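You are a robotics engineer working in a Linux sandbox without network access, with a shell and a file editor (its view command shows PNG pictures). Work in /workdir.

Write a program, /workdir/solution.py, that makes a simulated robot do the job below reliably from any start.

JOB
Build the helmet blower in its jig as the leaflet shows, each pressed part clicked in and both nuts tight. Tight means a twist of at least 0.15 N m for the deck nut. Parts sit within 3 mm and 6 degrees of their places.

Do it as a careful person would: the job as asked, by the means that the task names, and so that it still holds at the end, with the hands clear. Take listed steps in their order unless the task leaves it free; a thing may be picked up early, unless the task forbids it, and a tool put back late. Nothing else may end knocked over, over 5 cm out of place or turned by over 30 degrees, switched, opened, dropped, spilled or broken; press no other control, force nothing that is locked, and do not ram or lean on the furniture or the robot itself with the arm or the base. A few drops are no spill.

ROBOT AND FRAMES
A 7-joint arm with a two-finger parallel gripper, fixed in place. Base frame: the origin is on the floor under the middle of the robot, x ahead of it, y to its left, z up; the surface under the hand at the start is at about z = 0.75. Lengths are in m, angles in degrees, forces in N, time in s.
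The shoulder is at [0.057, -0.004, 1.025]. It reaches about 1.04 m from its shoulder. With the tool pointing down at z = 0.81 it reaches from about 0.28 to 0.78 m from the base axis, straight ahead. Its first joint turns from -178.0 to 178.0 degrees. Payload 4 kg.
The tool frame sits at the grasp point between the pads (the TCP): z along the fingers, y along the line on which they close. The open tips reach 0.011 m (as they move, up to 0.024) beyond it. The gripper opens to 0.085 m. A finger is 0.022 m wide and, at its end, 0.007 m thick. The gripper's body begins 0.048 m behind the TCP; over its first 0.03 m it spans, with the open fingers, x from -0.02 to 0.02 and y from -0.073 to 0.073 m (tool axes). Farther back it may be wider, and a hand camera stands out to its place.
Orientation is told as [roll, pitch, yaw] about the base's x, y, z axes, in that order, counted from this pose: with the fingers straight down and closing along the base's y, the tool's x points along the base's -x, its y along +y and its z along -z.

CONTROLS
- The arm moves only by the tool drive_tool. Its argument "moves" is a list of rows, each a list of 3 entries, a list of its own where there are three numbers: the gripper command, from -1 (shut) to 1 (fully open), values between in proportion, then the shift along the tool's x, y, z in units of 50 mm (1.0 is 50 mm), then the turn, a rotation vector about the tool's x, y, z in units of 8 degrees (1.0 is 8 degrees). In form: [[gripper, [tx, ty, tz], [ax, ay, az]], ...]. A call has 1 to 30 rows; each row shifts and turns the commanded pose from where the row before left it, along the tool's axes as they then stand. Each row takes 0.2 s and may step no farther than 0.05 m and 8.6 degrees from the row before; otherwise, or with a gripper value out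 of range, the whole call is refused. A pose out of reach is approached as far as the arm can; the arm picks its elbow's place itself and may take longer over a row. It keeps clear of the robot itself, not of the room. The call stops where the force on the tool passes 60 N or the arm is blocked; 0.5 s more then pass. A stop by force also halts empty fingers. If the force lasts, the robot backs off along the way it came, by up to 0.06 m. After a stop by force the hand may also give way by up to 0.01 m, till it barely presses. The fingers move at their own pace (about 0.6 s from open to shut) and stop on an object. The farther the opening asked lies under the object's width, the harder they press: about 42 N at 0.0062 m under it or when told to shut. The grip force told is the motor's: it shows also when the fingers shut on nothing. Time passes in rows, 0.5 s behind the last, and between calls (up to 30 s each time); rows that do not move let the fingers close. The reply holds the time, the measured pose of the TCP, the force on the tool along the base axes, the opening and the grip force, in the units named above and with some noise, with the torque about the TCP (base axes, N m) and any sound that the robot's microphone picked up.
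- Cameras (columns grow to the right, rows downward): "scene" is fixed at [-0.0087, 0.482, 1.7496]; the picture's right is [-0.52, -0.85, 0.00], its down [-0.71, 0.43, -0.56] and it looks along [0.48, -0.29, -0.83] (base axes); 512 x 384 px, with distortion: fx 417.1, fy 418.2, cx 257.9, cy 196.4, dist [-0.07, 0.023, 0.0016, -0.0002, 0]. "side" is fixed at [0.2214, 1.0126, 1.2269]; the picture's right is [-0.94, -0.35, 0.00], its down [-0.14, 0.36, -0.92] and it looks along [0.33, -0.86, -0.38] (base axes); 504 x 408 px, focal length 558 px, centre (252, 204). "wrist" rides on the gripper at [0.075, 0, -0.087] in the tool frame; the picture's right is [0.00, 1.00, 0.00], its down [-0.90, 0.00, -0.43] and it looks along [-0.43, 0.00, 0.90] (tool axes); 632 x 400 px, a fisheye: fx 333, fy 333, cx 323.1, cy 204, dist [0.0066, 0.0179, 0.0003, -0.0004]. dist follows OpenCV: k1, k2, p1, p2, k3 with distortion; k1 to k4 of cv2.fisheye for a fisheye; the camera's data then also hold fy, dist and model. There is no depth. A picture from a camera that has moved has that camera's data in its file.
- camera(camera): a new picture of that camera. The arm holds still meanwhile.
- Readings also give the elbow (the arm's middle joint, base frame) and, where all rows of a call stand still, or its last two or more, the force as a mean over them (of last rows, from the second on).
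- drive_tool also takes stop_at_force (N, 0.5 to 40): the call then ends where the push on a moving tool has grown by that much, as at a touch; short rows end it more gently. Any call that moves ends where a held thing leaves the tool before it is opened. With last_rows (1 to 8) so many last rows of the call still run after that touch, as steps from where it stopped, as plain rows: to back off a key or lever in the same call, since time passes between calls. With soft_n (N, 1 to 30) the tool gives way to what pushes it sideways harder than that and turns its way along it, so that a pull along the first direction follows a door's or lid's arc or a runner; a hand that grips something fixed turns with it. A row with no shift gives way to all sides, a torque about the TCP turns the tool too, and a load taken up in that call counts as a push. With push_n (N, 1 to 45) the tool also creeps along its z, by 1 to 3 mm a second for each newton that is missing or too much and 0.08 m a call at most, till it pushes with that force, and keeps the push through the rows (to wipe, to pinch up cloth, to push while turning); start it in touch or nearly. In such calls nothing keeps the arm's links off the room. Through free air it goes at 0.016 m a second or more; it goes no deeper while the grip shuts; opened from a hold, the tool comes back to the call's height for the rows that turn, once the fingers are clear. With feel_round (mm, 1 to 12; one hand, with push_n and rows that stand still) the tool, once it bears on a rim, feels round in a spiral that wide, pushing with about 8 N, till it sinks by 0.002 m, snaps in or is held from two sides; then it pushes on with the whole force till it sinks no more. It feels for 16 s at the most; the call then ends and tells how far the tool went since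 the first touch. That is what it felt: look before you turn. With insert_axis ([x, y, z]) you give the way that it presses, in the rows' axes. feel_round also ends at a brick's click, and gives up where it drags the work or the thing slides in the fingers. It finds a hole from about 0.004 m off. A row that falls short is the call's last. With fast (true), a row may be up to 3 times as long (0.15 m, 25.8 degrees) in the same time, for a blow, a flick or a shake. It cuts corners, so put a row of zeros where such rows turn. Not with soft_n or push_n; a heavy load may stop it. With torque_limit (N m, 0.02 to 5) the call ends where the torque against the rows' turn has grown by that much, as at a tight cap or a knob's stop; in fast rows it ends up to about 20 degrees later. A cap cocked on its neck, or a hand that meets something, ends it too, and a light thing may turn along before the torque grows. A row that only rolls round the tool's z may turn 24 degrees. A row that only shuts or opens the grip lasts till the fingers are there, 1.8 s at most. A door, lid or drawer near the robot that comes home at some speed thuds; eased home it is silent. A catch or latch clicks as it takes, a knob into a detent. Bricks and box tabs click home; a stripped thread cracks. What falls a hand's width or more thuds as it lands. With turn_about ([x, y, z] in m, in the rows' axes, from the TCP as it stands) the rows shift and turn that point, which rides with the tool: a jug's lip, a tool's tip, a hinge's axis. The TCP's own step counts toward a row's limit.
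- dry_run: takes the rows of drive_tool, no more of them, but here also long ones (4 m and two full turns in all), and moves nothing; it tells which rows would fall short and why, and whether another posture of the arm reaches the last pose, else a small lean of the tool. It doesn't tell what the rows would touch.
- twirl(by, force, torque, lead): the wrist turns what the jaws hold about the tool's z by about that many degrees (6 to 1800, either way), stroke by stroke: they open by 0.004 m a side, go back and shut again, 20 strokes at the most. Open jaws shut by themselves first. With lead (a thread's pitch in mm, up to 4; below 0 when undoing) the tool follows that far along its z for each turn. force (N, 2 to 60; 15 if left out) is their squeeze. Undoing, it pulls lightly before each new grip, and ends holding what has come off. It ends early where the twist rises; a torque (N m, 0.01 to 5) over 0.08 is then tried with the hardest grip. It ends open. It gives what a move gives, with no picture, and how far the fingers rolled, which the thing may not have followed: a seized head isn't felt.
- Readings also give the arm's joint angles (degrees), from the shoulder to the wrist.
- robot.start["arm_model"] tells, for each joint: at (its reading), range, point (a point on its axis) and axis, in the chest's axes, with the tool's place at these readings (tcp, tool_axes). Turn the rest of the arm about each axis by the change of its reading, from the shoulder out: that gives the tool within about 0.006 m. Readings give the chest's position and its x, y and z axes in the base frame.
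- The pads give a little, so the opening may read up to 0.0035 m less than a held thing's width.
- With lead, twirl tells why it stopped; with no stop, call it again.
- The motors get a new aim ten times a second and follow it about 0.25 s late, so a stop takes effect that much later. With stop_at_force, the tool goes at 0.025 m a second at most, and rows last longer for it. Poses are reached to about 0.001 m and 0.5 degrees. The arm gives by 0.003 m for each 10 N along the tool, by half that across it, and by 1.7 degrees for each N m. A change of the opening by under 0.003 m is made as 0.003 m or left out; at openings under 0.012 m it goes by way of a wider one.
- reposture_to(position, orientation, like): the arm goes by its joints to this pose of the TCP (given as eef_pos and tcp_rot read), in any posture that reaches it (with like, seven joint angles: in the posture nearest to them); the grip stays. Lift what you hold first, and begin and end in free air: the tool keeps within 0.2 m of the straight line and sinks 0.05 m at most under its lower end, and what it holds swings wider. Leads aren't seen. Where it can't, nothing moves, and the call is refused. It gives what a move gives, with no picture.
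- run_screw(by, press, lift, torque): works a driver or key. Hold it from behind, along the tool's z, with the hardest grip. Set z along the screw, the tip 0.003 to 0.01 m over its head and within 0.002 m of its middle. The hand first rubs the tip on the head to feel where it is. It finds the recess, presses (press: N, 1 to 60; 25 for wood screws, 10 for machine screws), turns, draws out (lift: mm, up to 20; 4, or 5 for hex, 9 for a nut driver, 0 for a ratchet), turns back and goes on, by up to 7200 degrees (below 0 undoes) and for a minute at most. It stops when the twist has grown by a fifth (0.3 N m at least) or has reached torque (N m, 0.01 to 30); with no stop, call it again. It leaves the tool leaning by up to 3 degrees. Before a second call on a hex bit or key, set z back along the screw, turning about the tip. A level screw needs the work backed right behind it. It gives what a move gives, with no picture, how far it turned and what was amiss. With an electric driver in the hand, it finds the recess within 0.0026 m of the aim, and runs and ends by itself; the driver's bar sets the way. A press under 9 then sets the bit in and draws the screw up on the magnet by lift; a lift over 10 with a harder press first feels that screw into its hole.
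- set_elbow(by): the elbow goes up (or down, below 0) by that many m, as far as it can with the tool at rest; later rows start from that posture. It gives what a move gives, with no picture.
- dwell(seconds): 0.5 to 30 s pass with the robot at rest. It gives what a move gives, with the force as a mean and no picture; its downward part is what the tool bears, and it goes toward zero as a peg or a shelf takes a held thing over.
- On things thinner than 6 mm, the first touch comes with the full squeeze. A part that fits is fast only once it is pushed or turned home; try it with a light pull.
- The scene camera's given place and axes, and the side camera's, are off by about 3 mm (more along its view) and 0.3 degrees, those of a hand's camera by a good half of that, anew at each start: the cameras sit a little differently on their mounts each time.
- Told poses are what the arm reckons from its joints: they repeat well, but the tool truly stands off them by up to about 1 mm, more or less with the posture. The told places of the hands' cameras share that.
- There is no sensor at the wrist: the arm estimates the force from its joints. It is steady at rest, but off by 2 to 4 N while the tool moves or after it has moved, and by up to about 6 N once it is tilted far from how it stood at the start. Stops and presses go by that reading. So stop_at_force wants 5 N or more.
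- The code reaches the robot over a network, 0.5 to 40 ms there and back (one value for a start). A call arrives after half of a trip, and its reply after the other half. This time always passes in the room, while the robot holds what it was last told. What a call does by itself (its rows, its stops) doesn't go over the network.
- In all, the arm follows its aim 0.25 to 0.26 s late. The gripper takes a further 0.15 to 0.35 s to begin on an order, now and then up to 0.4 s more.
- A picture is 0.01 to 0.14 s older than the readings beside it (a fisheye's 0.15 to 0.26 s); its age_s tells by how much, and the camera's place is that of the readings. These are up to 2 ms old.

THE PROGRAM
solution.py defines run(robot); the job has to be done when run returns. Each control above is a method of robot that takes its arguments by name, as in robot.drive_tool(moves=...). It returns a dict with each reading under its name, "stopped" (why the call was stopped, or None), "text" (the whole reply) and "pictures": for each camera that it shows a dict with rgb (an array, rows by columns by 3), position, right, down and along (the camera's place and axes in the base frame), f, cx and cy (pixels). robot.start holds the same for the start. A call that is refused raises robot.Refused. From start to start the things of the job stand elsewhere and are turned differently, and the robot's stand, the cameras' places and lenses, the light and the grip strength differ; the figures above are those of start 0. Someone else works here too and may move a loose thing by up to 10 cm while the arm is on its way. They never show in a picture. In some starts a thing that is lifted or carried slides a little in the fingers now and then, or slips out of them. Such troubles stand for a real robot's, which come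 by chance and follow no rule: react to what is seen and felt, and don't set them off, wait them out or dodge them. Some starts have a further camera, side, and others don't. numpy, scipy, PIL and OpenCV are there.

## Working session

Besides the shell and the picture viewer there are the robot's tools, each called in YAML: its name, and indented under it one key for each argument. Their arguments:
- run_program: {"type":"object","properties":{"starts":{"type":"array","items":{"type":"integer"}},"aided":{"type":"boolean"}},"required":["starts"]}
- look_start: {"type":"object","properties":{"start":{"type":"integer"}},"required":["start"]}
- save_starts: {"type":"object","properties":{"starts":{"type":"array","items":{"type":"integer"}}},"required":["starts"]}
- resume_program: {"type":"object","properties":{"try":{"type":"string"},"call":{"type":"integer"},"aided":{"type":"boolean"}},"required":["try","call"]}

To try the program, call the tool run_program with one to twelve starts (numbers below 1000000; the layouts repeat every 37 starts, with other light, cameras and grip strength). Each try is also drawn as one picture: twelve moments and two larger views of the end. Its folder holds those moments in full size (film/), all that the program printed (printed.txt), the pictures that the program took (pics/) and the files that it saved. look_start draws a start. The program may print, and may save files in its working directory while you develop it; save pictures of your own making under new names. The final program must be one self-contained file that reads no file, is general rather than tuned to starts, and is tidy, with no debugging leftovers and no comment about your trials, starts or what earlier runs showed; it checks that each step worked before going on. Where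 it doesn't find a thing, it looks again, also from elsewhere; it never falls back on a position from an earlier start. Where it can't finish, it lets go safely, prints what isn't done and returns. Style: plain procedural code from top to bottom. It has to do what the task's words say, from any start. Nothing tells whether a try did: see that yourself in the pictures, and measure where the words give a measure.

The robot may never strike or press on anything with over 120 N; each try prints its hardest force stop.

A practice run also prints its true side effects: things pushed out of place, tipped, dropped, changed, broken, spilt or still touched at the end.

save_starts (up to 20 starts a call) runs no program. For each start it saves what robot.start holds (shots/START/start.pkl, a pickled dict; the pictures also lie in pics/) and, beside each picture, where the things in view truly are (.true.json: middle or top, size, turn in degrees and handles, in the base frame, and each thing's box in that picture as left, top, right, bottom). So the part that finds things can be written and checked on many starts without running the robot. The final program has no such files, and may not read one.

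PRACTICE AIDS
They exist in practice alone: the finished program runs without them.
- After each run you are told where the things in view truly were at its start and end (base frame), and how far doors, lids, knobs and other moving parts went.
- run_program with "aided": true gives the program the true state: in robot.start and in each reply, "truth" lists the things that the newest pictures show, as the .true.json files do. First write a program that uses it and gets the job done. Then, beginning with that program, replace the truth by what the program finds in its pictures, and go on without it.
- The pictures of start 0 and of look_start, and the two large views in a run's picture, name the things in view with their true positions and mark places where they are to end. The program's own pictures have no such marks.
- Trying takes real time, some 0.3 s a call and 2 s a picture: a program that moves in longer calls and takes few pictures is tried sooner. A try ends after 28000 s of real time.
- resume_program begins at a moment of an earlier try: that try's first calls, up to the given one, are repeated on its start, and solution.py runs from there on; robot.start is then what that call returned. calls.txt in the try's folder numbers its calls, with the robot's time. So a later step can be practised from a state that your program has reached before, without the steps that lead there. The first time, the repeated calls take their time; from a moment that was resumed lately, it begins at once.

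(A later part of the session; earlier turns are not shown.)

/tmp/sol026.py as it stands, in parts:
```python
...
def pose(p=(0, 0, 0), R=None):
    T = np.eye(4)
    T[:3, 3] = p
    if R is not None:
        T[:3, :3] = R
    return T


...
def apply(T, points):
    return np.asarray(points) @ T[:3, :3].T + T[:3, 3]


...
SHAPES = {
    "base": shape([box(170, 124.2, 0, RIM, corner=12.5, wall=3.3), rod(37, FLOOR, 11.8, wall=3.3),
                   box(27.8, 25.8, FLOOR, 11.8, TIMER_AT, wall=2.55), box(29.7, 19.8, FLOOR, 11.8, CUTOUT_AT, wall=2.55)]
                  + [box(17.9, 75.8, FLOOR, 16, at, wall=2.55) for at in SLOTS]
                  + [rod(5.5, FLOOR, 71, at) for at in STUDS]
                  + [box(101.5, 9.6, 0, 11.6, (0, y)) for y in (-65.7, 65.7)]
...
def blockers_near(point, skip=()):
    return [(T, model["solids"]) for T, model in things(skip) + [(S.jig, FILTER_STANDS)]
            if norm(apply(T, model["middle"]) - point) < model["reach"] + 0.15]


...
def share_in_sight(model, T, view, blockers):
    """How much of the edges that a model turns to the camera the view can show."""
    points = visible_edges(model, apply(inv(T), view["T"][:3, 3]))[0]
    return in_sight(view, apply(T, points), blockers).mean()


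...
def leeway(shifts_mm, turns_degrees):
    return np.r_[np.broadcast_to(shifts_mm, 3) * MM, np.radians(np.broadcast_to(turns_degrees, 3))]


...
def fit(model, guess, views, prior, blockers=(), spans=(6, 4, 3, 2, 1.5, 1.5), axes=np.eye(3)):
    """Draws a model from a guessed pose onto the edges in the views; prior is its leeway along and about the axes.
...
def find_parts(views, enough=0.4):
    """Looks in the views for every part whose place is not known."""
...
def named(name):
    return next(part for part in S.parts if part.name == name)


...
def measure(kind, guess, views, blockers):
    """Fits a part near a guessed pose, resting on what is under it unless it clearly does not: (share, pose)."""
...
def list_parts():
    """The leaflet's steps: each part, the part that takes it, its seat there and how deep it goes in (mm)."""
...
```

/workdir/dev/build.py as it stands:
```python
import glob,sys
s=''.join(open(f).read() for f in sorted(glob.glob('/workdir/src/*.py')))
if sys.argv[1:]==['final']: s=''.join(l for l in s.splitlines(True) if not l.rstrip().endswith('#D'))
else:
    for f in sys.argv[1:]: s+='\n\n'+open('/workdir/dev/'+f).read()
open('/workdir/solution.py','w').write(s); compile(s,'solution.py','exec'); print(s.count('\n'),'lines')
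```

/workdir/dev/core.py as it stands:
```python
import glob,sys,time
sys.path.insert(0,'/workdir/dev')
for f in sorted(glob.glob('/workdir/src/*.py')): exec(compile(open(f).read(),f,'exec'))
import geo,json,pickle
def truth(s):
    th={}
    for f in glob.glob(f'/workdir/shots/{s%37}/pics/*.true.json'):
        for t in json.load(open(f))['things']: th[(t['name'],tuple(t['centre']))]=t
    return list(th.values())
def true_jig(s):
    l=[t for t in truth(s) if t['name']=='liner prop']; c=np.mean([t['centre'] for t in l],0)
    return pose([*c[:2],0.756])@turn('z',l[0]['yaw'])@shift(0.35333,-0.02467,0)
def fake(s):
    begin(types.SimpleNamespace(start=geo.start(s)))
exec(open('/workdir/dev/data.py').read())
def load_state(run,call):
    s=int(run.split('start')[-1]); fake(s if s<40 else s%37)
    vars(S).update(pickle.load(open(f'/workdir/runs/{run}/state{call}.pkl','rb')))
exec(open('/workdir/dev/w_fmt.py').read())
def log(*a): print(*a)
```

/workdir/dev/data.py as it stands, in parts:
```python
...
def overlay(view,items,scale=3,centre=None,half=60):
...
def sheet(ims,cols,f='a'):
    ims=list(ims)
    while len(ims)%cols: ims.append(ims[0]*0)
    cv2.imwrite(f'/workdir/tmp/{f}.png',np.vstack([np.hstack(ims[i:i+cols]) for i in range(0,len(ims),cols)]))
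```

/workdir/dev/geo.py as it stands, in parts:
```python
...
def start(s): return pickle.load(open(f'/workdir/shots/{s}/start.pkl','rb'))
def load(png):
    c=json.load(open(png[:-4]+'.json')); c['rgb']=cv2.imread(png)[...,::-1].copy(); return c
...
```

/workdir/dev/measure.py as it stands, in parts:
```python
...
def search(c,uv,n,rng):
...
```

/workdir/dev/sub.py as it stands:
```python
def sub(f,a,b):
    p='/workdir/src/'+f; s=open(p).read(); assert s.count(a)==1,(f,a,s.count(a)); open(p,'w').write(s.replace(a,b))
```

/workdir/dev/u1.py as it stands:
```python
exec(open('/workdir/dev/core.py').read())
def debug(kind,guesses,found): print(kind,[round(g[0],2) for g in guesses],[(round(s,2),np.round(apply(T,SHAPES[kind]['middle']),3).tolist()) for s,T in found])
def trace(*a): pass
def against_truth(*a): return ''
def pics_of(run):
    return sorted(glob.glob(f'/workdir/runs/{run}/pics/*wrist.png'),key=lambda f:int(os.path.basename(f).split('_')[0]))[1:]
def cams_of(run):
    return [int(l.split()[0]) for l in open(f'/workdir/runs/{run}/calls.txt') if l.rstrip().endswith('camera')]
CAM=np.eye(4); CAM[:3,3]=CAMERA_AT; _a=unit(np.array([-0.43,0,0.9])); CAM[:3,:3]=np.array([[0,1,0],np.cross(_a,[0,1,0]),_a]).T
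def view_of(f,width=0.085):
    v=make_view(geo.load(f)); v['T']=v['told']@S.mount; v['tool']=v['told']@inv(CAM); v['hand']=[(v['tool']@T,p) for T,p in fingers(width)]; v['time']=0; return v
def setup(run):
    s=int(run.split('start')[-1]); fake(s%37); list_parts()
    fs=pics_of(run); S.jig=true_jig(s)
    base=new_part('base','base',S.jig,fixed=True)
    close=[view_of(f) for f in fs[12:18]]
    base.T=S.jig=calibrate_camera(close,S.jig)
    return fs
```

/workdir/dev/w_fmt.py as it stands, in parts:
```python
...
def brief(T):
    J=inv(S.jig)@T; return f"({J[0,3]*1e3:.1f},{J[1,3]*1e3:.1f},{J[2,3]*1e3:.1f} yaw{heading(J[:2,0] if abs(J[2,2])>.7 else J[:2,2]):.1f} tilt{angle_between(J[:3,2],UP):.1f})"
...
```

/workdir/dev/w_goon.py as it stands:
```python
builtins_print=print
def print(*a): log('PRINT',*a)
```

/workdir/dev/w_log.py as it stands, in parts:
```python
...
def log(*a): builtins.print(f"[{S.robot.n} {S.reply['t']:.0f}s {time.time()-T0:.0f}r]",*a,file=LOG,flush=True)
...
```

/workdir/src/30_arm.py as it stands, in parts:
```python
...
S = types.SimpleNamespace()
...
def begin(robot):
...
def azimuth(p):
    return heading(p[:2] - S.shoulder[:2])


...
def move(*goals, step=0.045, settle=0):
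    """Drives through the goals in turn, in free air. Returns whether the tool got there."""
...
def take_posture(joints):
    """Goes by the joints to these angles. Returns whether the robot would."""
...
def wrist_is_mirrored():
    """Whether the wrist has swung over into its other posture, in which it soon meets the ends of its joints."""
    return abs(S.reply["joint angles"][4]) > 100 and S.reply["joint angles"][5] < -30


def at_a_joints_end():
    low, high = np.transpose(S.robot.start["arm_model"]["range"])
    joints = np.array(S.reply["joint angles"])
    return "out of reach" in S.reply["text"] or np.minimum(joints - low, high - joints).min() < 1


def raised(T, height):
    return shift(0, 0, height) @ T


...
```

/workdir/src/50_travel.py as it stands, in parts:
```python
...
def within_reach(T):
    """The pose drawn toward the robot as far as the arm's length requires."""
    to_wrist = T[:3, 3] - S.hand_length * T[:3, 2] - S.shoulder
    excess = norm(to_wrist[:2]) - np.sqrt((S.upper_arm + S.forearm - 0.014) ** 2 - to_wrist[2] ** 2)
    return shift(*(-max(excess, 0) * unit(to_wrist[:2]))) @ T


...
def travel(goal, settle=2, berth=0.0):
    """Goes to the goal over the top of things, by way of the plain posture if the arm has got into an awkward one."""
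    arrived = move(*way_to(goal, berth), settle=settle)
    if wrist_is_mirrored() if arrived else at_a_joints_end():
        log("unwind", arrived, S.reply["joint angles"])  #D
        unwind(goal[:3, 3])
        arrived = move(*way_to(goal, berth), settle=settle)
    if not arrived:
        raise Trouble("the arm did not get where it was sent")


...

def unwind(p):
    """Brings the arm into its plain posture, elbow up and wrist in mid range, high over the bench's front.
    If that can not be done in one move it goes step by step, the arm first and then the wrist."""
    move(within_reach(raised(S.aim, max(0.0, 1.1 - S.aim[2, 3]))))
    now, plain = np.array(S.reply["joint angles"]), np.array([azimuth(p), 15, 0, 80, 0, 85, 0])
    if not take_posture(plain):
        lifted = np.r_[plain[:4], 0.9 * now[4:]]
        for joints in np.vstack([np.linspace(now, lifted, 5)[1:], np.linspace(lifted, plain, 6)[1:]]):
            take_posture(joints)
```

```bash
cd /workdir; cut -c1-330 runs/028_start269/log.txt; grep reposture runs/028_start269/calls_full.txt | sed 's/{.*}//' | awk '{print $1,$3,$4,$5,$6}' | tr '\n' ';'
```

```text
[2 6s 5r] plain [-68.8, 15.0, 1.7, 80.1, -0.6, 85.0, 0.5] [0.2058, -0.3956, 1.094] [-0.1, -0.1, 110.0]
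[9 25s 24r] bad [-81.3, 62.9, 68.1, 48.3, 123.6, -116.1, -172.8] [0.001, -0.536, 0.9386] True True
[11 42s 49r] back [-66.8, 14.9, 4.3, 80.1, -1.1, 85.0, 1.1] [0.206, -0.396, 1.0941]
[18 61s 69r] bad [-46.4, 69.0, 101.9, 86.0, 97.3, -96.0, -173.2] [0.1237, -0.5814, 0.9326] False False
[20 76s 86r] back [-66.4, 14.7, 4.6, 80.4, -0.9, 84.8, 0.7] [0.2058, -0.3957, 1.0946]
[27 94s 112r] bad [-97.5, 65.3, -101.7, 40.4, -85.5, -95.8, 172.9] [0.1761, -0.7202, 1.0658] False False
[29 111s 126r] back [-70.0, 15.0, -0.1, 80.1, 0.2, 85.0, -0.2] [0.2052, -0.396, 1.0943]
[36 126s 143r] bad [-88.2, 44.8, -3.5, 56.1, 135.1, -92.3, -42.7] [0.3184, -0.533, 1.0615] True False
[38 138s 157r] back [-69.8, 14.8, 0.2, 80.3, 0.0, 84.6, -0.2] [0.2055, -0.3961, 1.0941]
2 6.1 [0.2058, -0.3956, 1.094];3 9.4 [0.2028, -0.6527, 1.231];4 12.7 [0.3768, -0.653, 1.4158];5 15.9 [0.5129, -0.4174, 1.3788];6 19.1 [0.3712, -0.1768, 1.2619];7 21.0 [0.3034, -0.3776, 1.162];8 22.9 [0.1642, -0.4977, 1.0393];9 24.7 [0.001, -0.536, 0.9386];11 42.0 [0.206, -0.396, 1.0941];12 45.1 [0.2102, -0.6338, 1.2054];13 48.1 [0.3394, -0.6757, 1.4043];14 51.2 [0.4916, -0.4937, 1.4709];15 54.2 [0.4721, -0.2402, 1.3865];16 56.4 [0.4109, -0.4617, 1.1638];17 58.7 [0.2658, -0.5557, 0.9731];18 60.8 [0.1237, -0.5814, 0.9326];20 75.8 [0.2058, -0.3957, 1.0946];21 78.7 [0.3477, -0.5805, 1.1994];22 81.7 [0.2907, -0.6938, 1.401];23 84.8 [0.0725, -0.6584, 1.4996];24 87.7 [-0.093, -0.4679, 1.4447];25 89.9 [0.0621, -0.6187, 1.3118];26 92.2 [0.155, -0.6879, 1.1696];27 94.4 [0.1761, -0.7202, 1.0658];29 110.6 [0.2052, -0.396, 1.0943];30 113.5 [0.172, -0.6408, 1.216];31 116.4 [0.3251, -0.6802, 1.3832];32 119.3 [0.4828, -0.5139, 1.3323];33 122.2 [0.3906, -0.3015, 1.1745];34 123.4 [0.3815, -0.383, 1.1438];35 124.5 [0.3576, -0.4606, 1.1059];36 125.8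 [0.3184, -0.533, 1.0615];38 138.5 [0.2055, -0.3961, 1.0941];
```

```bash
cd /workdir && cat > dev/w_post.py <<'EOF'
def job(robot):
    if 'arm_model' not in robot.start: robot.start['arm_model']=pickle.load(open('/workdir/shots/10/start.pkl','rb'))['arm_model']
    begin(robot); list_parts(); S.opening=0.005
    log('now',S.reply['joint angles'],S.reply['eef_pos'])
    p=np.array([0.001,-0.554,0.82])
    unwind(p); log('back',S.reply['joint angles'],S.reply['eef_pos'],S.width)
_run=job
EOF
python3 dev/build.py w_fmt.py w_log.py w_goon.py w_post.py
```

```text
2279 lines
```

resume_program:
  try: "027_start269"
  call: 340
  aided: true

```text
start 269: the program ran to its end; ended at 656 s after 11 calls; force stops 0; side effects: blower fuse is still touched; picture: runs/029_start269/film.png
truly, at the start (base frame, m): air filter middle [0.423, -0.623, 0.756], turned -27.0 degrees; air filter middle [0.284, -0.652, 0.78], turned -135.0 degrees; blower deck middle [0.534, -0.346, 0.785], turned -135.0 degrees; heater ring middle [0.274, -0.699, 0.771], turned 50.0 degrees; fan motor middle [0.253, -0.564, 0.777], turned -135.0 degrees; fan middle [0.201, -0.619, 0.767], turned -135.0 degrees; thermal cutout middle [0.162, -0.706, 0.763], turned -31.0 degrees; timer middle [0.03, -0.719, 0.766], turned -150.0 degrees; deck nut middle [0.47, -0.277, 0.756], turned -164.0 degrees; deck nut middle [0.6, -0.211, 0.762], turned 104.0 degrees; air duct middle [0.221, -0.733, 0.784], turned 40.0 degrees; nozzle guard middle [0.136, -0.769, 0.774], turned -50.0 degrees; timer wheel middle [0.115, -0.698, 0.763], turned -54.0 degrees; liner prop middle [0.626, -0.265, 0.798], turned -135.0 degrees; liner prop middle [0.661, -0.3, 0.798], turned -135.0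 degrees; liner prop middle [0.665, -0.226, 0.798], turned -135.0 degrees
truly, at the end (base frame, m): air filter middle [0.433, -0.447, 0.784], turned -135.0 degrees; air filter middle [0.333, -0.547, 0.784], turned -135.0 degrees; blower deck middle [0.534, -0.346, 0.785], turned -135.0 degrees; heater ring middle [0.274, -0.699, 0.771], turned 50.0 degrees; fan motor middle [0.383, -0.497, 0.781], turned -135.0 degrees; fan middle [0.383, -0.498, 0.802], turned -119.0 degrees; thermal cutout middle [0.135, -0.731, 1.445], turned 96.0 degrees; timer middle [0.331, -0.487, 0.794], turned -135.0 degrees; deck nut middle [0.47, -0.277, 0.756], turned -164.0 degrees; deck nut middle [0.6, -0.211, 0.762], turned 104.0 degrees; air duct middle [0.137, -0.502, 0.795], turned -135.0 degrees; nozzle guard middle [0.136, -0.769, 0.774], turned -50.0 degrees; timer wheel middle [0.115, -0.698, 0.763], turned -54.0 degrees; liner prop middle [0.626, -0.265, 0.798], turned -135.0 degrees; liner prop middle [0.661, -0.3, 0.798], turned -135.0 degrees; liner prop middle [0.665, -0.226, 0.798], turned -135.0 degrees
```

```bash
cd /workdir; cut -c1-400 runs/029_*/log.txt; grep reposture runs/029_*/calls_full.txt | sed 's/{.*}//' | awk '{print $1,$3,$4,$5,$6}' | tr '\n' ';'
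```

```text
[0 643s 0r] now [-83.3, 73.2, 71.4, 42.4, 115.5, -117.2, -175.7] [0.0018, -0.5491, 0.8605]
[1 644s 2r] refused [-96.  15.   0.  80.   0.  85.   0.] it found no way there; nothing moved
[7 656s 15r] refused [-96.  15.   0.  80.  44.   9. -63.] it found no way there; nothing moved
[7 656s 15r] refused [-96.  15.   0.  80.  22.  47. -32.] it found no way there; nothing moved
[7 656s 15r] refused [-96.  15.   0.  80.   0.  85.   0.] it found no way there; nothing moved
[7 656s 15r] back [-93.5, 14.9, 3.4, 80.2, 65.6, -30.2, -95.5] [0.1257, -0.7066, 1.4418] 0.0139
2 645.6 [0.0723, -0.5459, 0.9866];3 647.0 [0.1488, -0.5262, 1.0982];4 648.5 [0.2278, -0.4648, 1.2165];5 650.0 [0.3052, -0.3571, 1.3127];6 652.7 [0.2881, -0.5675, 1.4055];7 655.6 [0.1257, -0.7066, 1.4418];
```

```bash
cd /workdir && cat > dev/j3.py <<'EOF'
import glob,re,numpy as np
for f in sorted(glob.glob('/workdir/runs/0[12][1-7]*/calls_full.txt')):
    prev=None
    for l in open(f):
        m=re.search(r'(\S+) (\S+) (\[[^\[\]]*\]) \|',l)
        if not(m and m.group(3).count(',')==6): continue
        if 'reposture' in l and int(l.split()[0])>3 and float(m.group(2))>5: print(f.split('/')[-2],m.group(1),m.group(2),np.round(prev).astype(int).tolist(),'->',np.round(eval(m.group(3))).astype(int).tolist())
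        prev=eval(m.group(3))
EOF
python3 dev/j3.py; cat > dev/w_post.py <<'EOF'
def job(robot):
    if 'arm_model' not in robot.start: robot.start['arm_model']=pickle.load(open('/workdir/shots/10/start.pkl','rb'))['arm_model']
    begin(robot); list_parts(); S.opening=0.005
    now=np.array(S.reply['joint angles']); 
    def go(q):
        ok=take_posture(np.array(q,float))
        if ok: log('ok',np.round(q),S.reply['joint angles'],S.reply['eef_pos'],S.reply['tcp_rot'])
        return ok
    lifted=np.r_[-96,15,0,80,0.9*now[4:]]
    for q in np.linspace(now,lifted,5)[1:]: go(q)
    for q in ([-96,15,0,80,60,-60,-100],[-96,15,0,80,60,-20,-100],[-96,15,0,80,60,-5,-100],[-96,15,0,80,60,5,-100],[-96,15,0,80,60,20,-100],[-96,15,0,80,60,50,-100],[-96,15,0,80,30,70,-50],[-96,15,0,80,0,85,0]): go(q)
_run=job
EOF
python3 dev/build.py w_fmt.py w_log.py w_goon.py w_post.py
```

```text
021_start163 0.0566 40.3 [-3, 58, -4, 36, 4, 118, 0] -> [-3, 15, -2, 79, 0, 86, 0]
021_start177 0.0568 35.5 [-98, 59, -8, 30, 3, 118, -6] -> [-95, 15, 1, 79, 0, 86, 0]
022_start200 0.0563 23.1 [0, 58, 9, 36, -4, 117, 5] -> [0, 15, 3, 79, -1, 86, 1]
022_start214 0.0562 35.3 [-96, 58, 3, 30, -5, 118, -3] -> [-93, 15, 3, 80, -1, 86, 1]
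027_start274 0.0568 44.6 [-1, 60, 2, 36, 0, 118, 2] -> [-2, 15, 0, 79, 0, 86, 0]
027_start274 0.056 43.4 [2, 59, -10, 35, 4, 118, -10] -> [7, 15, -1, 79, 0, 86, 0]
027_start288 0.056 29.5 [-99, 57, -10, 30, 4, 118, -6] -> [-96, 15, 0, 79, 0, 86, 0]
2284 lines
```

resume_program:
  try: "027_start269"
  call: 340
  aided: true

```text
start 269: the program ran to its end; ended at 668 s after 12 calls; force stops 0; side effects: blower fuse is still touched; picture: runs/030_start269/film.png
truly, at the start (base frame, m): air filter middle [0.423, -0.623, 0.756], turned -27.0 degrees; air filter middle [0.284, -0.652, 0.78], turned -135.0 degrees; blower deck middle [0.534, -0.346, 0.785], turned -135.0 degrees; heater ring middle [0.274, -0.699, 0.771], turned 50.0 degrees; fan motor middle [0.253, -0.564, 0.777], turned -135.0 degrees; fan middle [0.201, -0.619, 0.767], turned -135.0 degrees; thermal cutout middle [0.162, -0.706, 0.763], turned -31.0 degrees; timer middle [0.03, -0.719, 0.766], turned -150.0 degrees; deck nut middle [0.47, -0.277, 0.756], turned -164.0 degrees; deck nut middle [0.6, -0.211, 0.762], turned 104.0 degrees; air duct middle [0.221, -0.733, 0.784], turned 40.0 degrees; nozzle guard middle [0.136, -0.769, 0.774], turned -50.0 degrees; timer wheel middle [0.115, -0.698, 0.763], turned -54.0 degrees; liner prop middle [0.626, -0.265, 0.798], turned -135.0 degrees; liner prop middle [0.661, -0.3, 0.798], turned -135.0 degrees; liner prop middle [0.665, -0.226, 0.798], turned -135.0 degrees
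truly, at the end (base frame, m): air filter middle [0.433, -0.447, 0.784], turned -135.0 degrees; air filter middle [0.333, -0.547, 0.784], turned -135.0 degrees; blower deck middle [0.534, -0.346, 0.785], turned -135.0 degrees; heater ring middle [0.274, -0.699, 0.771], turned 50.0 degrees; fan motor middle [0.383, -0.497, 0.781], turned -135.0 degrees; fan middle [0.383, -0.498, 0.802], turned -119.0 degrees; thermal cutout middle [0.018, -0.42, 1.066], turned 83.0 degrees; timer middle [0.331, -0.487, 0.794], turned -135.0 degrees; deck nut middle [0.47, -0.277, 0.756], turned -164.0 degrees; deck nut middle [0.6, -0.211, 0.762], turned 104.0 degrees; air duct middle [0.137, -0.502, 0.795], turned -135.0 degrees; nozzle guard middle [0.136, -0.769, 0.774], turned -50.0 degrees; timer wheel middle [0.115, -0.698, 0.763], turned -54.0 degrees; liner prop middle [0.626, -0.265, 0.798], turned -135.0 degrees; liner prop middle [0.661, -0.3, 0.798], turned -135.0 degrees; liner prop middle [0.665, -0.226, 0.798], turned -135.0 degrees
```

```bash
cd /workdir; cut -c1-400 runs/030_*/log.txt
```

```text
[1 645s 3r] ok [ -86.   59.   54.   52.  113. -114. -171.] [-86.4, 58.6, 53.7, 51.8, 112.7, -114.3, -171.4] [0.0725, -0.5655, 0.9634] [-30.0, -22.3, 73.1]
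[2 646s 5r] ok [ -90.   44.   36.   61.  110. -111. -167.] [-89.4, 44.3, 36.4, 60.9, 109.4, -111.8, -167.0] [0.1517, -0.5499, 1.0935] [-53.0, -12.7, 84.2]
[3 648s 7r] ok [ -93.   30.   18.   71.  107. -108. -163.] [-92.1, 29.4, 19.1, 70.9, 106.5, -108.6, -162.1] [0.2327, -0.4831, 1.2296] [-69.0, 0.2, 93.7]
[4 649s 10r] ok [ -96.   15.    0.   80.  104. -105. -158.] [-93.9, 14.8, 2.8, 80.3, 103.4, -106.0, -157.8] [0.3146, -0.3608, 1.3387] [-77.6, 12.9, 103.8]
[5 653s 15r] ok [ -96   15    0   80   60  -60 -100] [-94.8, 14.8, 1.5, 80.1, 59.8, -60.0, -100.4] [0.2304, -0.6093, 1.5234] [-129.2, 52.4, 15.4]
[6 656s 19r] ok [ -96   15    0   80   60  -20 -100] [-94.6, 15.0, 1.7, 80.2, 58.8, -20.3, -99.3] [0.0779, -0.7224, 1.4308] [-98.2, 49.7, 4.9]
[7 657s 22r] ok [ -96   15    0   80   60   -5 -100] [-96.1, 15.0, 0.0, 79.9, 63.0, -5.0, -103.0] [0.0079, -0.7288, 1.3907] [-86.1, 49.6, 1.4]
[8 658s 25r] ok [ -96   15    0   80   60    5 -100] [-97.3, 15.0, -1.5, 80.0, 59.5, 5.0, -99.4] [-0.0383, -0.7214, 1.3636] [-78.4, 49.6, -1.2]
[9 660s 27r] ok [ -96   15    0   80   60   20 -100] [-92.5, 14.9, 4.7, 80.3, 58.1, 18.8, -99.1] [-0.1041, -0.694, 1.3253] [-66.8, 50.7, -5.5]
[10 662s 30r] ok [ -96   15    0   80   60   50 -100] [-92.0, 14.8, 5.5, 80.3, 57.9, 48.7, -98.8] [-0.2066, -0.5847, 1.2675] [-42.2, 53.6, -11.8]
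[11 665s 35r] ok [-96  15   0  80  30  70 -50] [-97.7, 15.2, -2.5, 79.7, 30.9, 70.6, -50.9] [-0.1358, -0.488, 1.1436] [10.6, 31.3, 43.4]
[12 668s 39r] ok [-96  15   0  80   0  85   0] [-95.3, 14.9, 0.8, 80.1, -0.1, 84.9, -0.1] [0.0177, -0.4196, 1.094] [0.1, 0.0, 83.9]
```

```bash
cd /workdir && cat > /tmp/e.py <<'EOF'
exec(open('dev/sub.py').read())
s=open('src/50_travel.py').read()
old=s[s.index('def unwind(p):'):]
sub('50_travel.py', old, '''def unwind(p):
    """Brings the arm into its plain posture, elbow up and wrist in mid range, high over the bench's front.
    If that can not be done in one move it goes in small steps: first the arm, then the wrist's bend, then its turns."""
    move(within_reach(raised(S.aim, max(0.0, 1.1 - S.aim[2, 3]))))
    now, plain = np.array(S.reply["joint angles"]), np.array([azimuth(p), 15, 0, 80, 0, 85, 0])
    if not take_posture(plain):
        lifted = np.r_[plain[:4], 0.9 * now[4:]]
        bent = np.r_[lifted[:5], 60, lifted[6]]
        for a, b, steps in ((now, lifted, 4), (lifted, bent, 10), (bent, plain, 5)):
            for joints in np.linspace(a, b, steps + 1)[1:]:
                take_posture(joints)
''')
EOF
python3 /tmp/e.py; cat > dev/w_post.py <<'EOF'
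def job(robot):
    if 'arm_model' not in robot.start: robot.start['arm_model']=pickle.load(open('/workdir/shots/10/start.pkl','rb'))['arm_model']
    begin(robot); list_parts(); S.opening=0.005
    p=np.array([0.001,-0.554,0.82])
    unwind(p); log('back',S.reply['joint angles'],S.reply['eef_pos'],S.width)
    plain=np.array([-96.,15,0,80,0,85,0])
    for bad in ([-90,45,-8,56,150,-80,-44],[-97,56,-104,40,-83,-97,173]):
        bad=np.array(bad,float); lifted=np.r_[plain[:4],bad[4:]]; bent=np.r_[lifted[:5],60,lifted[6]]
        for a,b,n in ((plain,bent,3),(bent,lifted,9),(lifted,bad,2)):
            for q in np.linspace(a,b,n+1)[1:]: take_posture(q)
        log('bad',S.reply['joint angles'],S.reply['eef_pos'])
        unwind(p); log('back',S.reply['joint angles'],S.reply['eef_pos'],S.width)
_run=job
EOF
python3 dev/build.py w_fmt.py w_log.py w_goon.py w_post.py
```

```text
2287 lines
```

resume_program:
  try: "027_start269"
  call: 340
  aided: true

```text
start 269: the program ran to its end; ended at 800 s after 91 calls; force stops 0; side effects: blower fuse is still touched; picture: runs/031_start269/film.png
truly, at the start (base frame, m): air filter middle [0.423, -0.623, 0.756], turned -27.0 degrees; air filter middle [0.284, -0.652, 0.78], turned -135.0 degrees; blower deck middle [0.534, -0.346, 0.785], turned -135.0 degrees; heater ring middle [0.274, -0.699, 0.771], turned 50.0 degrees; fan motor middle [0.253, -0.564, 0.777], turned -135.0 degrees; fan middle [0.201, -0.619, 0.767], turned -135.0 degrees; thermal cutout middle [0.162, -0.706, 0.763], turned -31.0 degrees; timer middle [0.03, -0.719, 0.766], turned -150.0 degrees; deck nut middle [0.47, -0.277, 0.756], turned -164.0 degrees; deck nut middle [0.6, -0.211, 0.762], turned 104.0 degrees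; air duct middle [0.221, -0.733, 0.784], turned 40.0 degrees; nozzle guard middle [0.136, -0.769, 0.774], turned -50.0 degrees; timer wheel middle [0.115, -0.698, 0.763], turned -54.0 degrees; liner prop middle [0.626, -0.265, 0.798], turned -135.0 degrees; liner prop middle [0.661, -0.3, 0.798], turned -135.0 degrees; liner prop middle [0.665, -0.226, 0.798], turned -135.0 degrees
truly, at the end (base frame, m): air filter middle [0.433, -0.447, 0.784], turned -135.0 degrees; air filter middle [0.333, -0.547, 0.784], turned -135.0 degrees; blower deck middle [0.534, -0.346, 0.785], turned -135.0 degrees; heater ring middle [0.274, -0.699, 0.771], turned 50.0 degrees; fan motor middle [0.383, -0.497, 0.781], turned -135.0 degrees; fan middle [0.383, -0.498, 0.802], turned -119.0 degrees; thermal cutout middle [0.017, -0.417, 1.064], turned 84.0 degrees; timer middle [0.331, -0.487, 0.794], turned -135.0 degrees; deck nut middle [0.47, -0.277, 0.756], turned -164.0 degrees; deck nut middle [0.6, -0.211, 0.762], turned 104.0 degrees; air duct middle [0.137, -0.502, 0.795], turned -135.0 degrees; nozzle guard middle [0.136, -0.769, 0.774], turned -50.0 degrees; timer wheel middle [0.115, -0.698, 0.763], turned -54.0 degrees; liner prop middle [0.626, -0.265, 0.798], turned -135.0 degrees; liner prop middle [0.661, -0.3, 0.798], turned -135.0 degrees; liner prop middle [0.665, -0.226, 0.798], turned -135.0 degrees
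```

```bash
cd /workdir; cut -c1-300 runs/031_*/log.txt
```

```text
[1 644s 3r] refused [-96.  15.   0.  80.   0.  85.   0.] it found no way there; nothing moved
[20 678s 49r] back [-99.1, 15.1, -4.0, 79.9, 0.8, 85.0, -0.8] [0.0167, -0.4199, 1.0944] 0.0139
[34 704s 89r] bad [-87.9, 44.7, -3.2, 56.2, 146.6, -80.9, -42.5] [0.275, -0.5891, 1.0122]
[35 705s 91r] refused [-96.  15.   0.  80.   0.  85.   0.] it found no way there; nothing moved
[54 734s 135r] back [-97.5, 15.0, -1.8, 80.0, 0.4, 85.0, -0.2] [0.0164, -0.4199, 1.0946] 0.0139
[68 765s 178r] bad [-97.1, 55.3, -101.6, 39.6, -85.5, -96.0, 173.4] [0.1785, -0.7032, 1.1869]
[69 766s 180r] refused [-96.  15.   0.  80.   0.  85.   0.] it found no way there; nothing moved
[88 800s 227r] back [-93.5, 14.9, 3.6, 80.1, -1.1, 85.2, 1.1] [0.0166, -0.4193, 1.0947] 0.0139
```

```bash
cd /workdir && cat > /tmp/e.py <<'EOF'
exec(open('dev/sub.py').read())
sub('50_travel.py','''    if wrist_is_mirrored() if arrived else at_a_joints_end():
''','''    if (arrived and S.held is None and wrist_is_mirrored()) or (not arrived and at_a_joints_end()):
''')
sub('30_arm.py','abs(S.reply["joint angles"][4]) > 100 and S.reply["joint angles"][5] < -30','abs(S.reply["joint angles"][4]) > 85 and S.reply["joint angles"][5] < -40')
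EOF
python3 /tmp/e.py; python3 dev/build.py final; cat > dev/u5.py <<'EOF'
exec(open('/workdir/dev/u1.py').read())
run='026_start277'; fs=setup(run); cams=cams_of(run); print(cams[18:36])
find_parts([view_of(f) for f in fs[:12]])
m=named('motor'); ims=[]
for k in range(18,30):
    v=view_of(fs[k],0.06 if (k-18)%3<2 else 0.04); bl=blockers_near(m.T[:3,3],['motor'])
    T,sh=fit(SHAPES['motor'],m.T,[v],leeway((2,2,0.05),(0.01,0.01,2)),bl)
    print(cams[k],round(sh,2),brief(T),round(share_in_sight(SHAPES['motor'],m.T,v,bl),2))
    ims.append(overlay(v,[(m.T,SHAPES['motor'])],2,apply(m.T,SHAPES['motor']['middle']),80))
sheet(ims,4)
EOF
python3 dev/u5.py | tail -13
```

```text
2185 lines
nut [np.float32(0.73), np.float32(0.67), np.float32(0.39), np.float32(0.31), np.float32(0.3), np.float32(0.29), np.float32(0.26), np.float32(0.23), np.float32(0.22), np.float32(0.21), np.float32(0.21)] [(np.float64(0.53), [0.441, 0.292, 0.761]), (np.float64(0.57), [0.485, 0.275, 0.762])]
43 0.01 (140.1,-44.1,-0.1 yaw0.0 tilt1.2) 1.0
45 0.02 (138.3,-47.0,-0.1 yaw0.0 tilt1.2) 1.0
48 0.17 (139.7,-42.6,-0.1 yaw-0.0 tilt1.2) 1.0
50 0.0 (139.8,-44.9,-0.1 yaw-0.0 tilt1.2) 1.0
52 0.01 (139.1,-45.3,-0.1 yaw-0.0 tilt1.2) 1.0
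54 0.04 (140.6,-44.8,-0.1 yaw0.0 tilt1.2) 1.0
56 0.05 (141.4,-48.7,-0.1 yaw-0.0 tilt1.2) 1.0
58 0.0 (139.7,-45.0,-0.1 yaw-0.0 tilt1.2) 0.0
61 0.06 (138.7,-46.8,-0.1 yaw0.0 tilt1.2) 0.45
63 0.01 (141.0,-44.1,-0.1 yaw0.0 tilt1.2) 1.0
66 0.01 (138.5,-45.0,-0.1 yaw-0.0 tilt1.2) 1.0
69 0.06 (138.9,-44.9,-0.1 yaw-0.0 tilt1.2) 0.66
```

View /workdir/tmp/a.png

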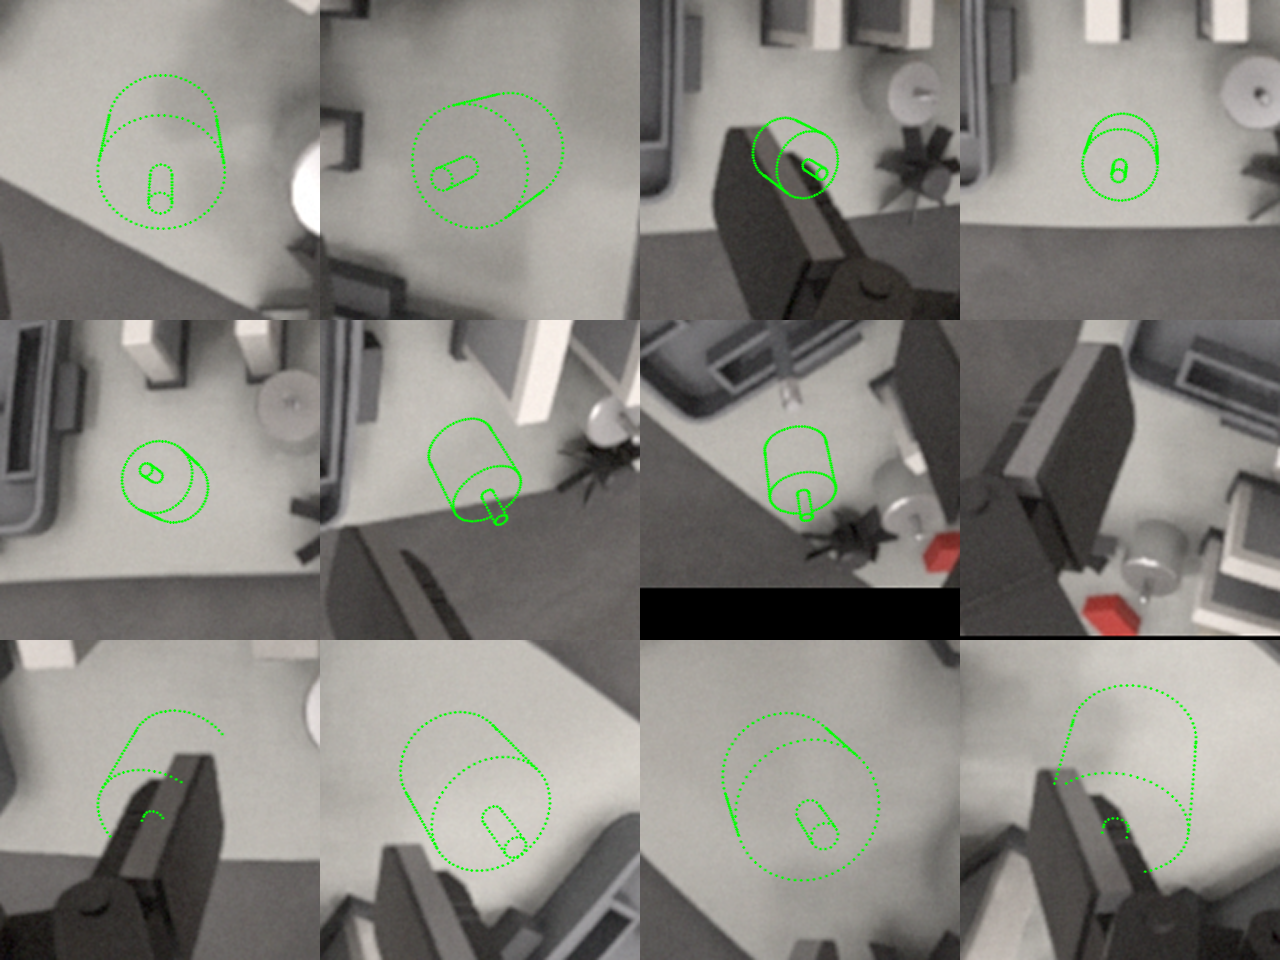

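```bash
cd /workdir && cat > dev/u5.py <<'EOF'
exec(open('/workdir/dev/u1.py').read())
run='026_start277'; fs=setup(run); cams=cams_of(run); print(cams[26:48])
find_parts([view_of(f) for f in fs[:12]])
m=named('motor'); ims=[]; m.T=None
find_parts([view_of(f) for f in fs[20:26]]); print(brief(m.T))
for k in range(26,42):
    v=view_of(fs[k],0.06); bl=blockers_near(m.T[:3,3],['motor'])
    T,sh=fit(SHAPES['motor'],m.T,[v],leeway((2,2,0.05),(0.01,0.01,2)),bl)
    print(cams[k],round(sh,2),brief(T),round(share_in_sight(SHAPES['motor'],m.T,v,bl),2))
    im=overlay(v,[],2,apply(m.T,SHAPES['motor']['middle']),65); cv2.putText(im,str(cams[k]),(4,16),0,0.6,(0,0,255),2); ims.append(im)
sheet(ims,4)
EOF
python3 dev/u5.py | tail -17
```

```text
[61, 63, 66, 69, 72, 79, 81, 83, 86, 89, 96, 98, 100, 102, 104, 111, 113, 115, 117, 119, 127, 141]
deck [np.float32(0.64), np.float32(0.33), np.float32(0.32), np.float32(0.28), np.float32(0.22), np.float32(0.21), np.float32(0.21), np.float32(0.2), np.float32(0.2), np.float32(0.2)] [(np.float64(0.58), [0.444, 0.134, 0.786])]
duct [np.float32(0.73), np.float32(0.37), np.float32(0.34), np.float32(0.32), np.float32(0.31), np.float32(0.27), np.float32(0.27), np.float32(0.26), np.float32(0.25), np.float32(0.24)] [(np.float64(0.54), [0.561, -0.4, 0.801])]
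prop [np.float32(0.64), np.float32(0.55), np.float32(0.4), np.float32(0.4), np.float32(0.3), np.float32(0.25), np.float32(0.24), np.float32(0.2), np.float32(0.19), np.float32(0.19), np.float32(0.18), np.float32(0.18), np.float32(0.17)] [(np.float64(0.49), [0.529, 0.255, 0.798]), (np.float64(0.47), [0.529, 0.31, 0.798]), (np.float64(0.51), [0.579, 0.255, 0.797]), (np.float64(0.42), [0.579, 0.309, 0.798]), (np.float64(0.13), [0.624, -0.349, 0.792]), (np.float64(0.14), [0.569, 0.271, 0.799]), (np.float64(0.09), [0.571, 0.295, 0.799]), (np.float64(0.12), [0.539, 0.269, 0.798]), (np.float64(0.0), [0.502, 0.288, 0.799]), (np.float64(0.19), [0.605, -0.419, 0.793]), (np.float64(0.04), [0.543, 0.305, 0.799]), (np.float64(0.04), [0.56, 0.287, 0.798]), (np.float64(0.04), [0.53, 0.237, 0.798])]
filter [np.float32(0.58), np.float32(0.57), np.float32(0.52), np.float32(0.45), np.float32(0.42), np.float32(0.41), np.float32(0.41), np.float32(0.4), np.float32(0.34), np.float32(0.33), np.float32(0.33)] [(np.float64(0.6), [0.561, -0.215, 0.78]), (np.float64(0.61), [0.562, -0.26, 0.78])]
heater [np.float32(0.68), np.float32(0.36), np.float32(0.36), np.float32(0.33), np.float32(0.31), np.float32(0.31), np.float32(0.26), np.float32(0.22), np.float32(0.22), np.float32(0.2)] [(np.float64(0.6), [0.561, -0.32, 0.771])]
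guard [np.float32(0.37), np.float32(0.2), np.float32(0.18), np.float32(0.18), np.float32(0.17), np.float32(0.17), np.float32(0.16), np.float32(0.16), np.float32(0.15), np.float32(0.15)] [(np.float64(0.43), [0.55, -0.529, 0.773]), (np.float64(0.18), [0.675, -0.468, 0.768]), (np.float64(0.08), [0.492, -0.364, 0.775]), (np.float64(0.09), [0.482, -0.209, 0.774]), (np.float64(0.15), [0.681, 0.093, 0.768]), (np.float64(0.16), [0.63, -0.473, 0.771]), (np.float64(0.14), [0.629, 0.077, 0.772]), (np.float64(0.08), [0.494, -0.35, 0.774]), (np.float64(0.09), [0.572, 0.261, 0.774]), (np.float64(0.11), [0.49, -0.22, 0.775])]
fan [np.float32(0.24), np.float32(0.22), np.float32(0.21), np.float32(0.21), np.float32(0.21), np.float32(0.2), np.float32(0.2), np.float32(0.18), np.float32(0.18), np.float32(0.18)] [(np.float64(0.54), [0.459, -0.297, 0.767])]
timer [np.float32(0.54), np.float32(0.33), np.float32(0.25), np.float32(0.24), np.float32(0.19), np.float32(0.17), np.float32(0.16), np.float32(0.14), np.float32(0.13), np.float32(0.13)] [(np.float64(0.62), [0.423, -0.523, 0.764])]
cutout [np.float32(0.71), np.float32(0.18), np.float32(0.15), np.float32(0.14), np.float32(0.13), np.float32(0.13)] [(np.float64(0.66), [0.496, -0.357, 0.763])]
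wheel [np.float32(0.84), np.float32(0.13)] [(np.float64(0.57), [0.481, -0.503, 0.764])]
motor [np.float32(0.51), np.float32(0.32), np.float32(0.29), np.float32(0.29), np.float32(0.28), np.float32(0.27), np.float32(0.27), np.float32(0.26), np.float32(0.25), np.float32(0.25)] [(np.float64(0.46), [0.476, -0.22, 0.777]), (np.float64(0.18), [0.586, -0.498, 0.77]), (np.float64(0.19), [0.683, -0.466, 0.764]), (np.float64(0.07), [0.644, -0.341, 0.771]), (np.float64(0.16), [0.668, -0.221, 0.765]), (np.float64(0.27), [0.631, 0.491, 0.764]), (np.float64(0.18), [0.586, -0.498, 0.77]), (np.float64(0.24), [0.585, -0.289, 0.771]), (np.float64(0.16), [0.668, -0.222, 0.765]), (np.float64(0.17), [0.669, -0.47, 0.764])]
nut [np.float32(0.73), np.float32(0.67), np.float32(0.39), np.float32(0.31), np.float32(0.3), np.float32(0.29), np.float32(0.26), np.float32(0.23), np.float32(0.22), np.float32(0.21), np.float32(0.21)] [(np.float64(0.53), [0.441, 0.292, 0.761]), (np.float64(0.57), [0.485, 0.275, 0.762])]
motor [np.float32(0.45), np.float32(0.4), np.float32(0.39), np.float32(0.37), np.float32(0.35), np.float32(0.34), np.float32(0.33), np.float32(0.33), np.float32(0.3), np.float32(0.3)] [(np.float64(0.4), [0.504, -0.274, 0.776]), (np.float64(0.19), [0.48, -0.486, 0.777]), (np.float64(0.22), [0.619, -0.347, 0.765]), (np.float64(0.21), [0.674, -0.233, 0.765]), (np.float64(0.21), [0.673, -0.233, 0.765]), (np.float64(0.26), [0.499, -0.357, 0.77]), (np.float64(0.17), [0.577, -0.286, 0.771]), (np.float64(0.23), [0.617, -0.348, 0.768]), (np.float64(0.19), [0.697, 0.008, 0.764]), (np.float64(0.2), [0.643, -0.34, 0.77])]Traceback (most recent call last):
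  File "/workdir/dev/u5.py", line 5, in <module>
    find_parts([view_of(f) for f in fs[20:26]]); print(brief(m.T))
                                                       ~~~~~^^^^^
  File "<string>", line 3, in brief
ValueError: matmul: Input operand 1 does not have enough dimensions (has 0, gufunc core with signature (n?,k),(k,m?)->(n?,m?) requires 1)
```

View /workdir/tmp/a.png

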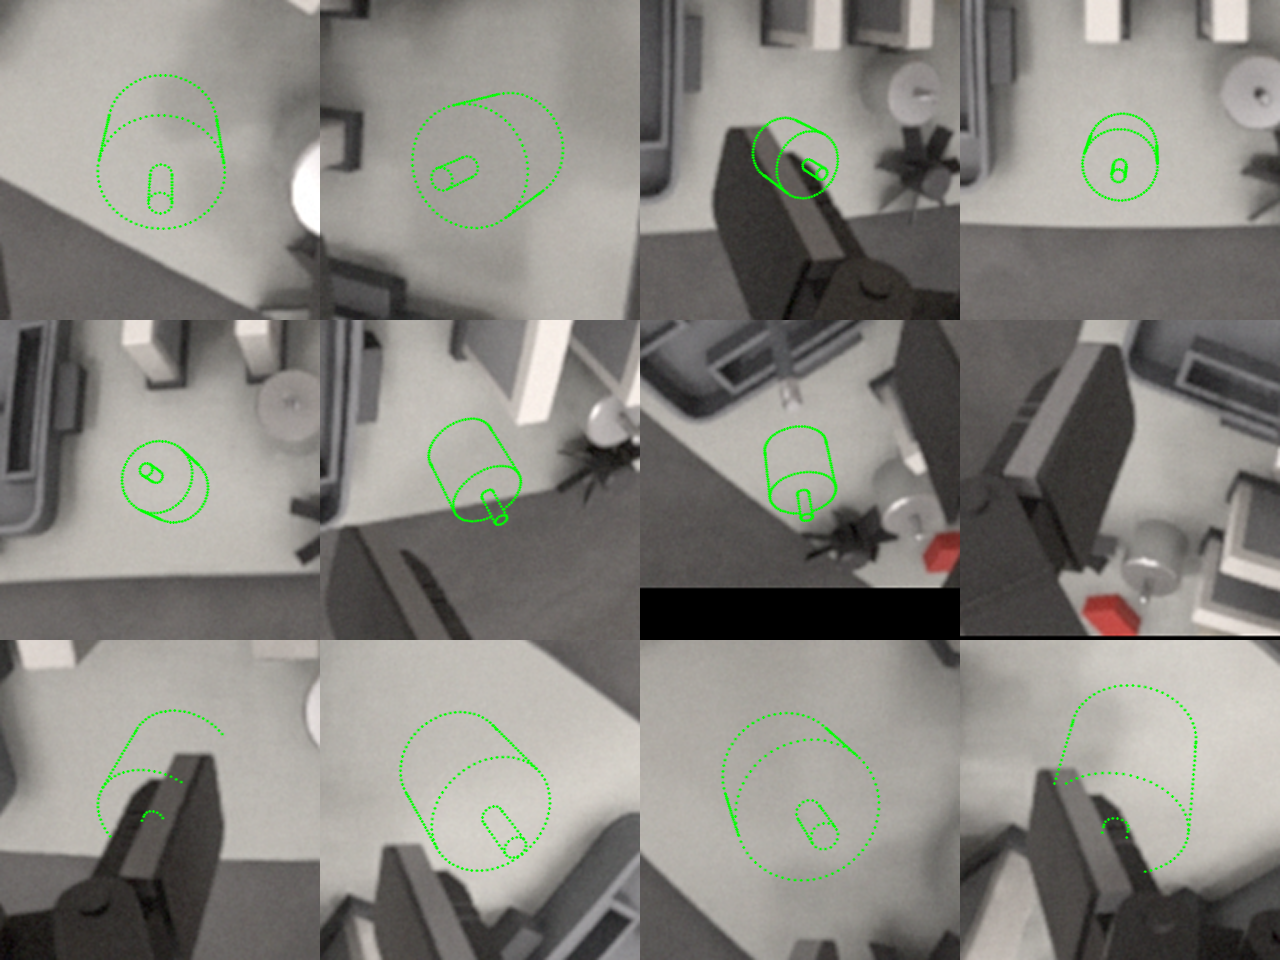

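```bash
cd /workdir && cat > dev/u5.py <<'EOF'
exec(open('/workdir/dev/u1.py').read())
def debug(*a): pass
run='026_start277'; fs=setup(run); cams=cams_of(run)
find_parts([view_of(f) for f in fs[:12]])
m=named('motor'); ims=[]; m.T=pose((0.504,-0.274,0.756)); bl=blockers_near(m.T[:3,3],['motor'])
vs=[view_of(fs[cams.index(c)],0.06) for c in (61,63,66,69)]
sh,m.T=measure('motor',m.T,vs,bl); print(sh)
for c in (61,63,66,69,72,89,104,119):
    v=view_of(fs[cams.index(c)],0.06 if c<70 else 0.04)
    T,sh=fit(SHAPES['motor'],m.T,[v],leeway((2,2,0.05),(0.01,0.01,2)),bl)
    print(c,round(sh,2),brief(T),round(share_in_sight(SHAPES['motor'],m.T,v,bl),2))
    im=overlay(v,[],2,apply(m.T,SHAPES['motor']['middle']),75); cv2.putText(im,str(c),(4,16),0,0.6,(0,0,255),2); ims.append(im)
sheet(ims,4)
EOF
python3 dev/u5.py | tail -10
```

```text
measure 0.31(193.4,-17.3,0.5 yaw89.8 tilt2.0) 0.36(193.1,-18.0,0.0 yaw89.8 tilt0.0)
0.3611202130577982
61 0.39 (193.7,-18.2,-0.0 yaw89.8 tilt0.0) 0.93
63 0.37 (193.5,-17.8,0.0 yaw89.8 tilt0.0) 1.0
66 0.33 (192.6,-17.8,0.0 yaw89.8 tilt0.0) 1.0
69 0.32 (193.1,-18.8,0.0 yaw89.8 tilt0.0) 1.0
72 0.41 (193.2,-18.2,0.0 yaw89.8 tilt0.0) 1.0
89 0.35 (193.7,-17.7,0.0 yaw89.8 tilt0.0) 1.0
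104 0.36 (193.3,-17.7,0.0 yaw89.8 tilt0.0) 1.0
119 0.44 (193.3,-18.2,0.0 yaw89.8 tilt0.0) 0.92
```

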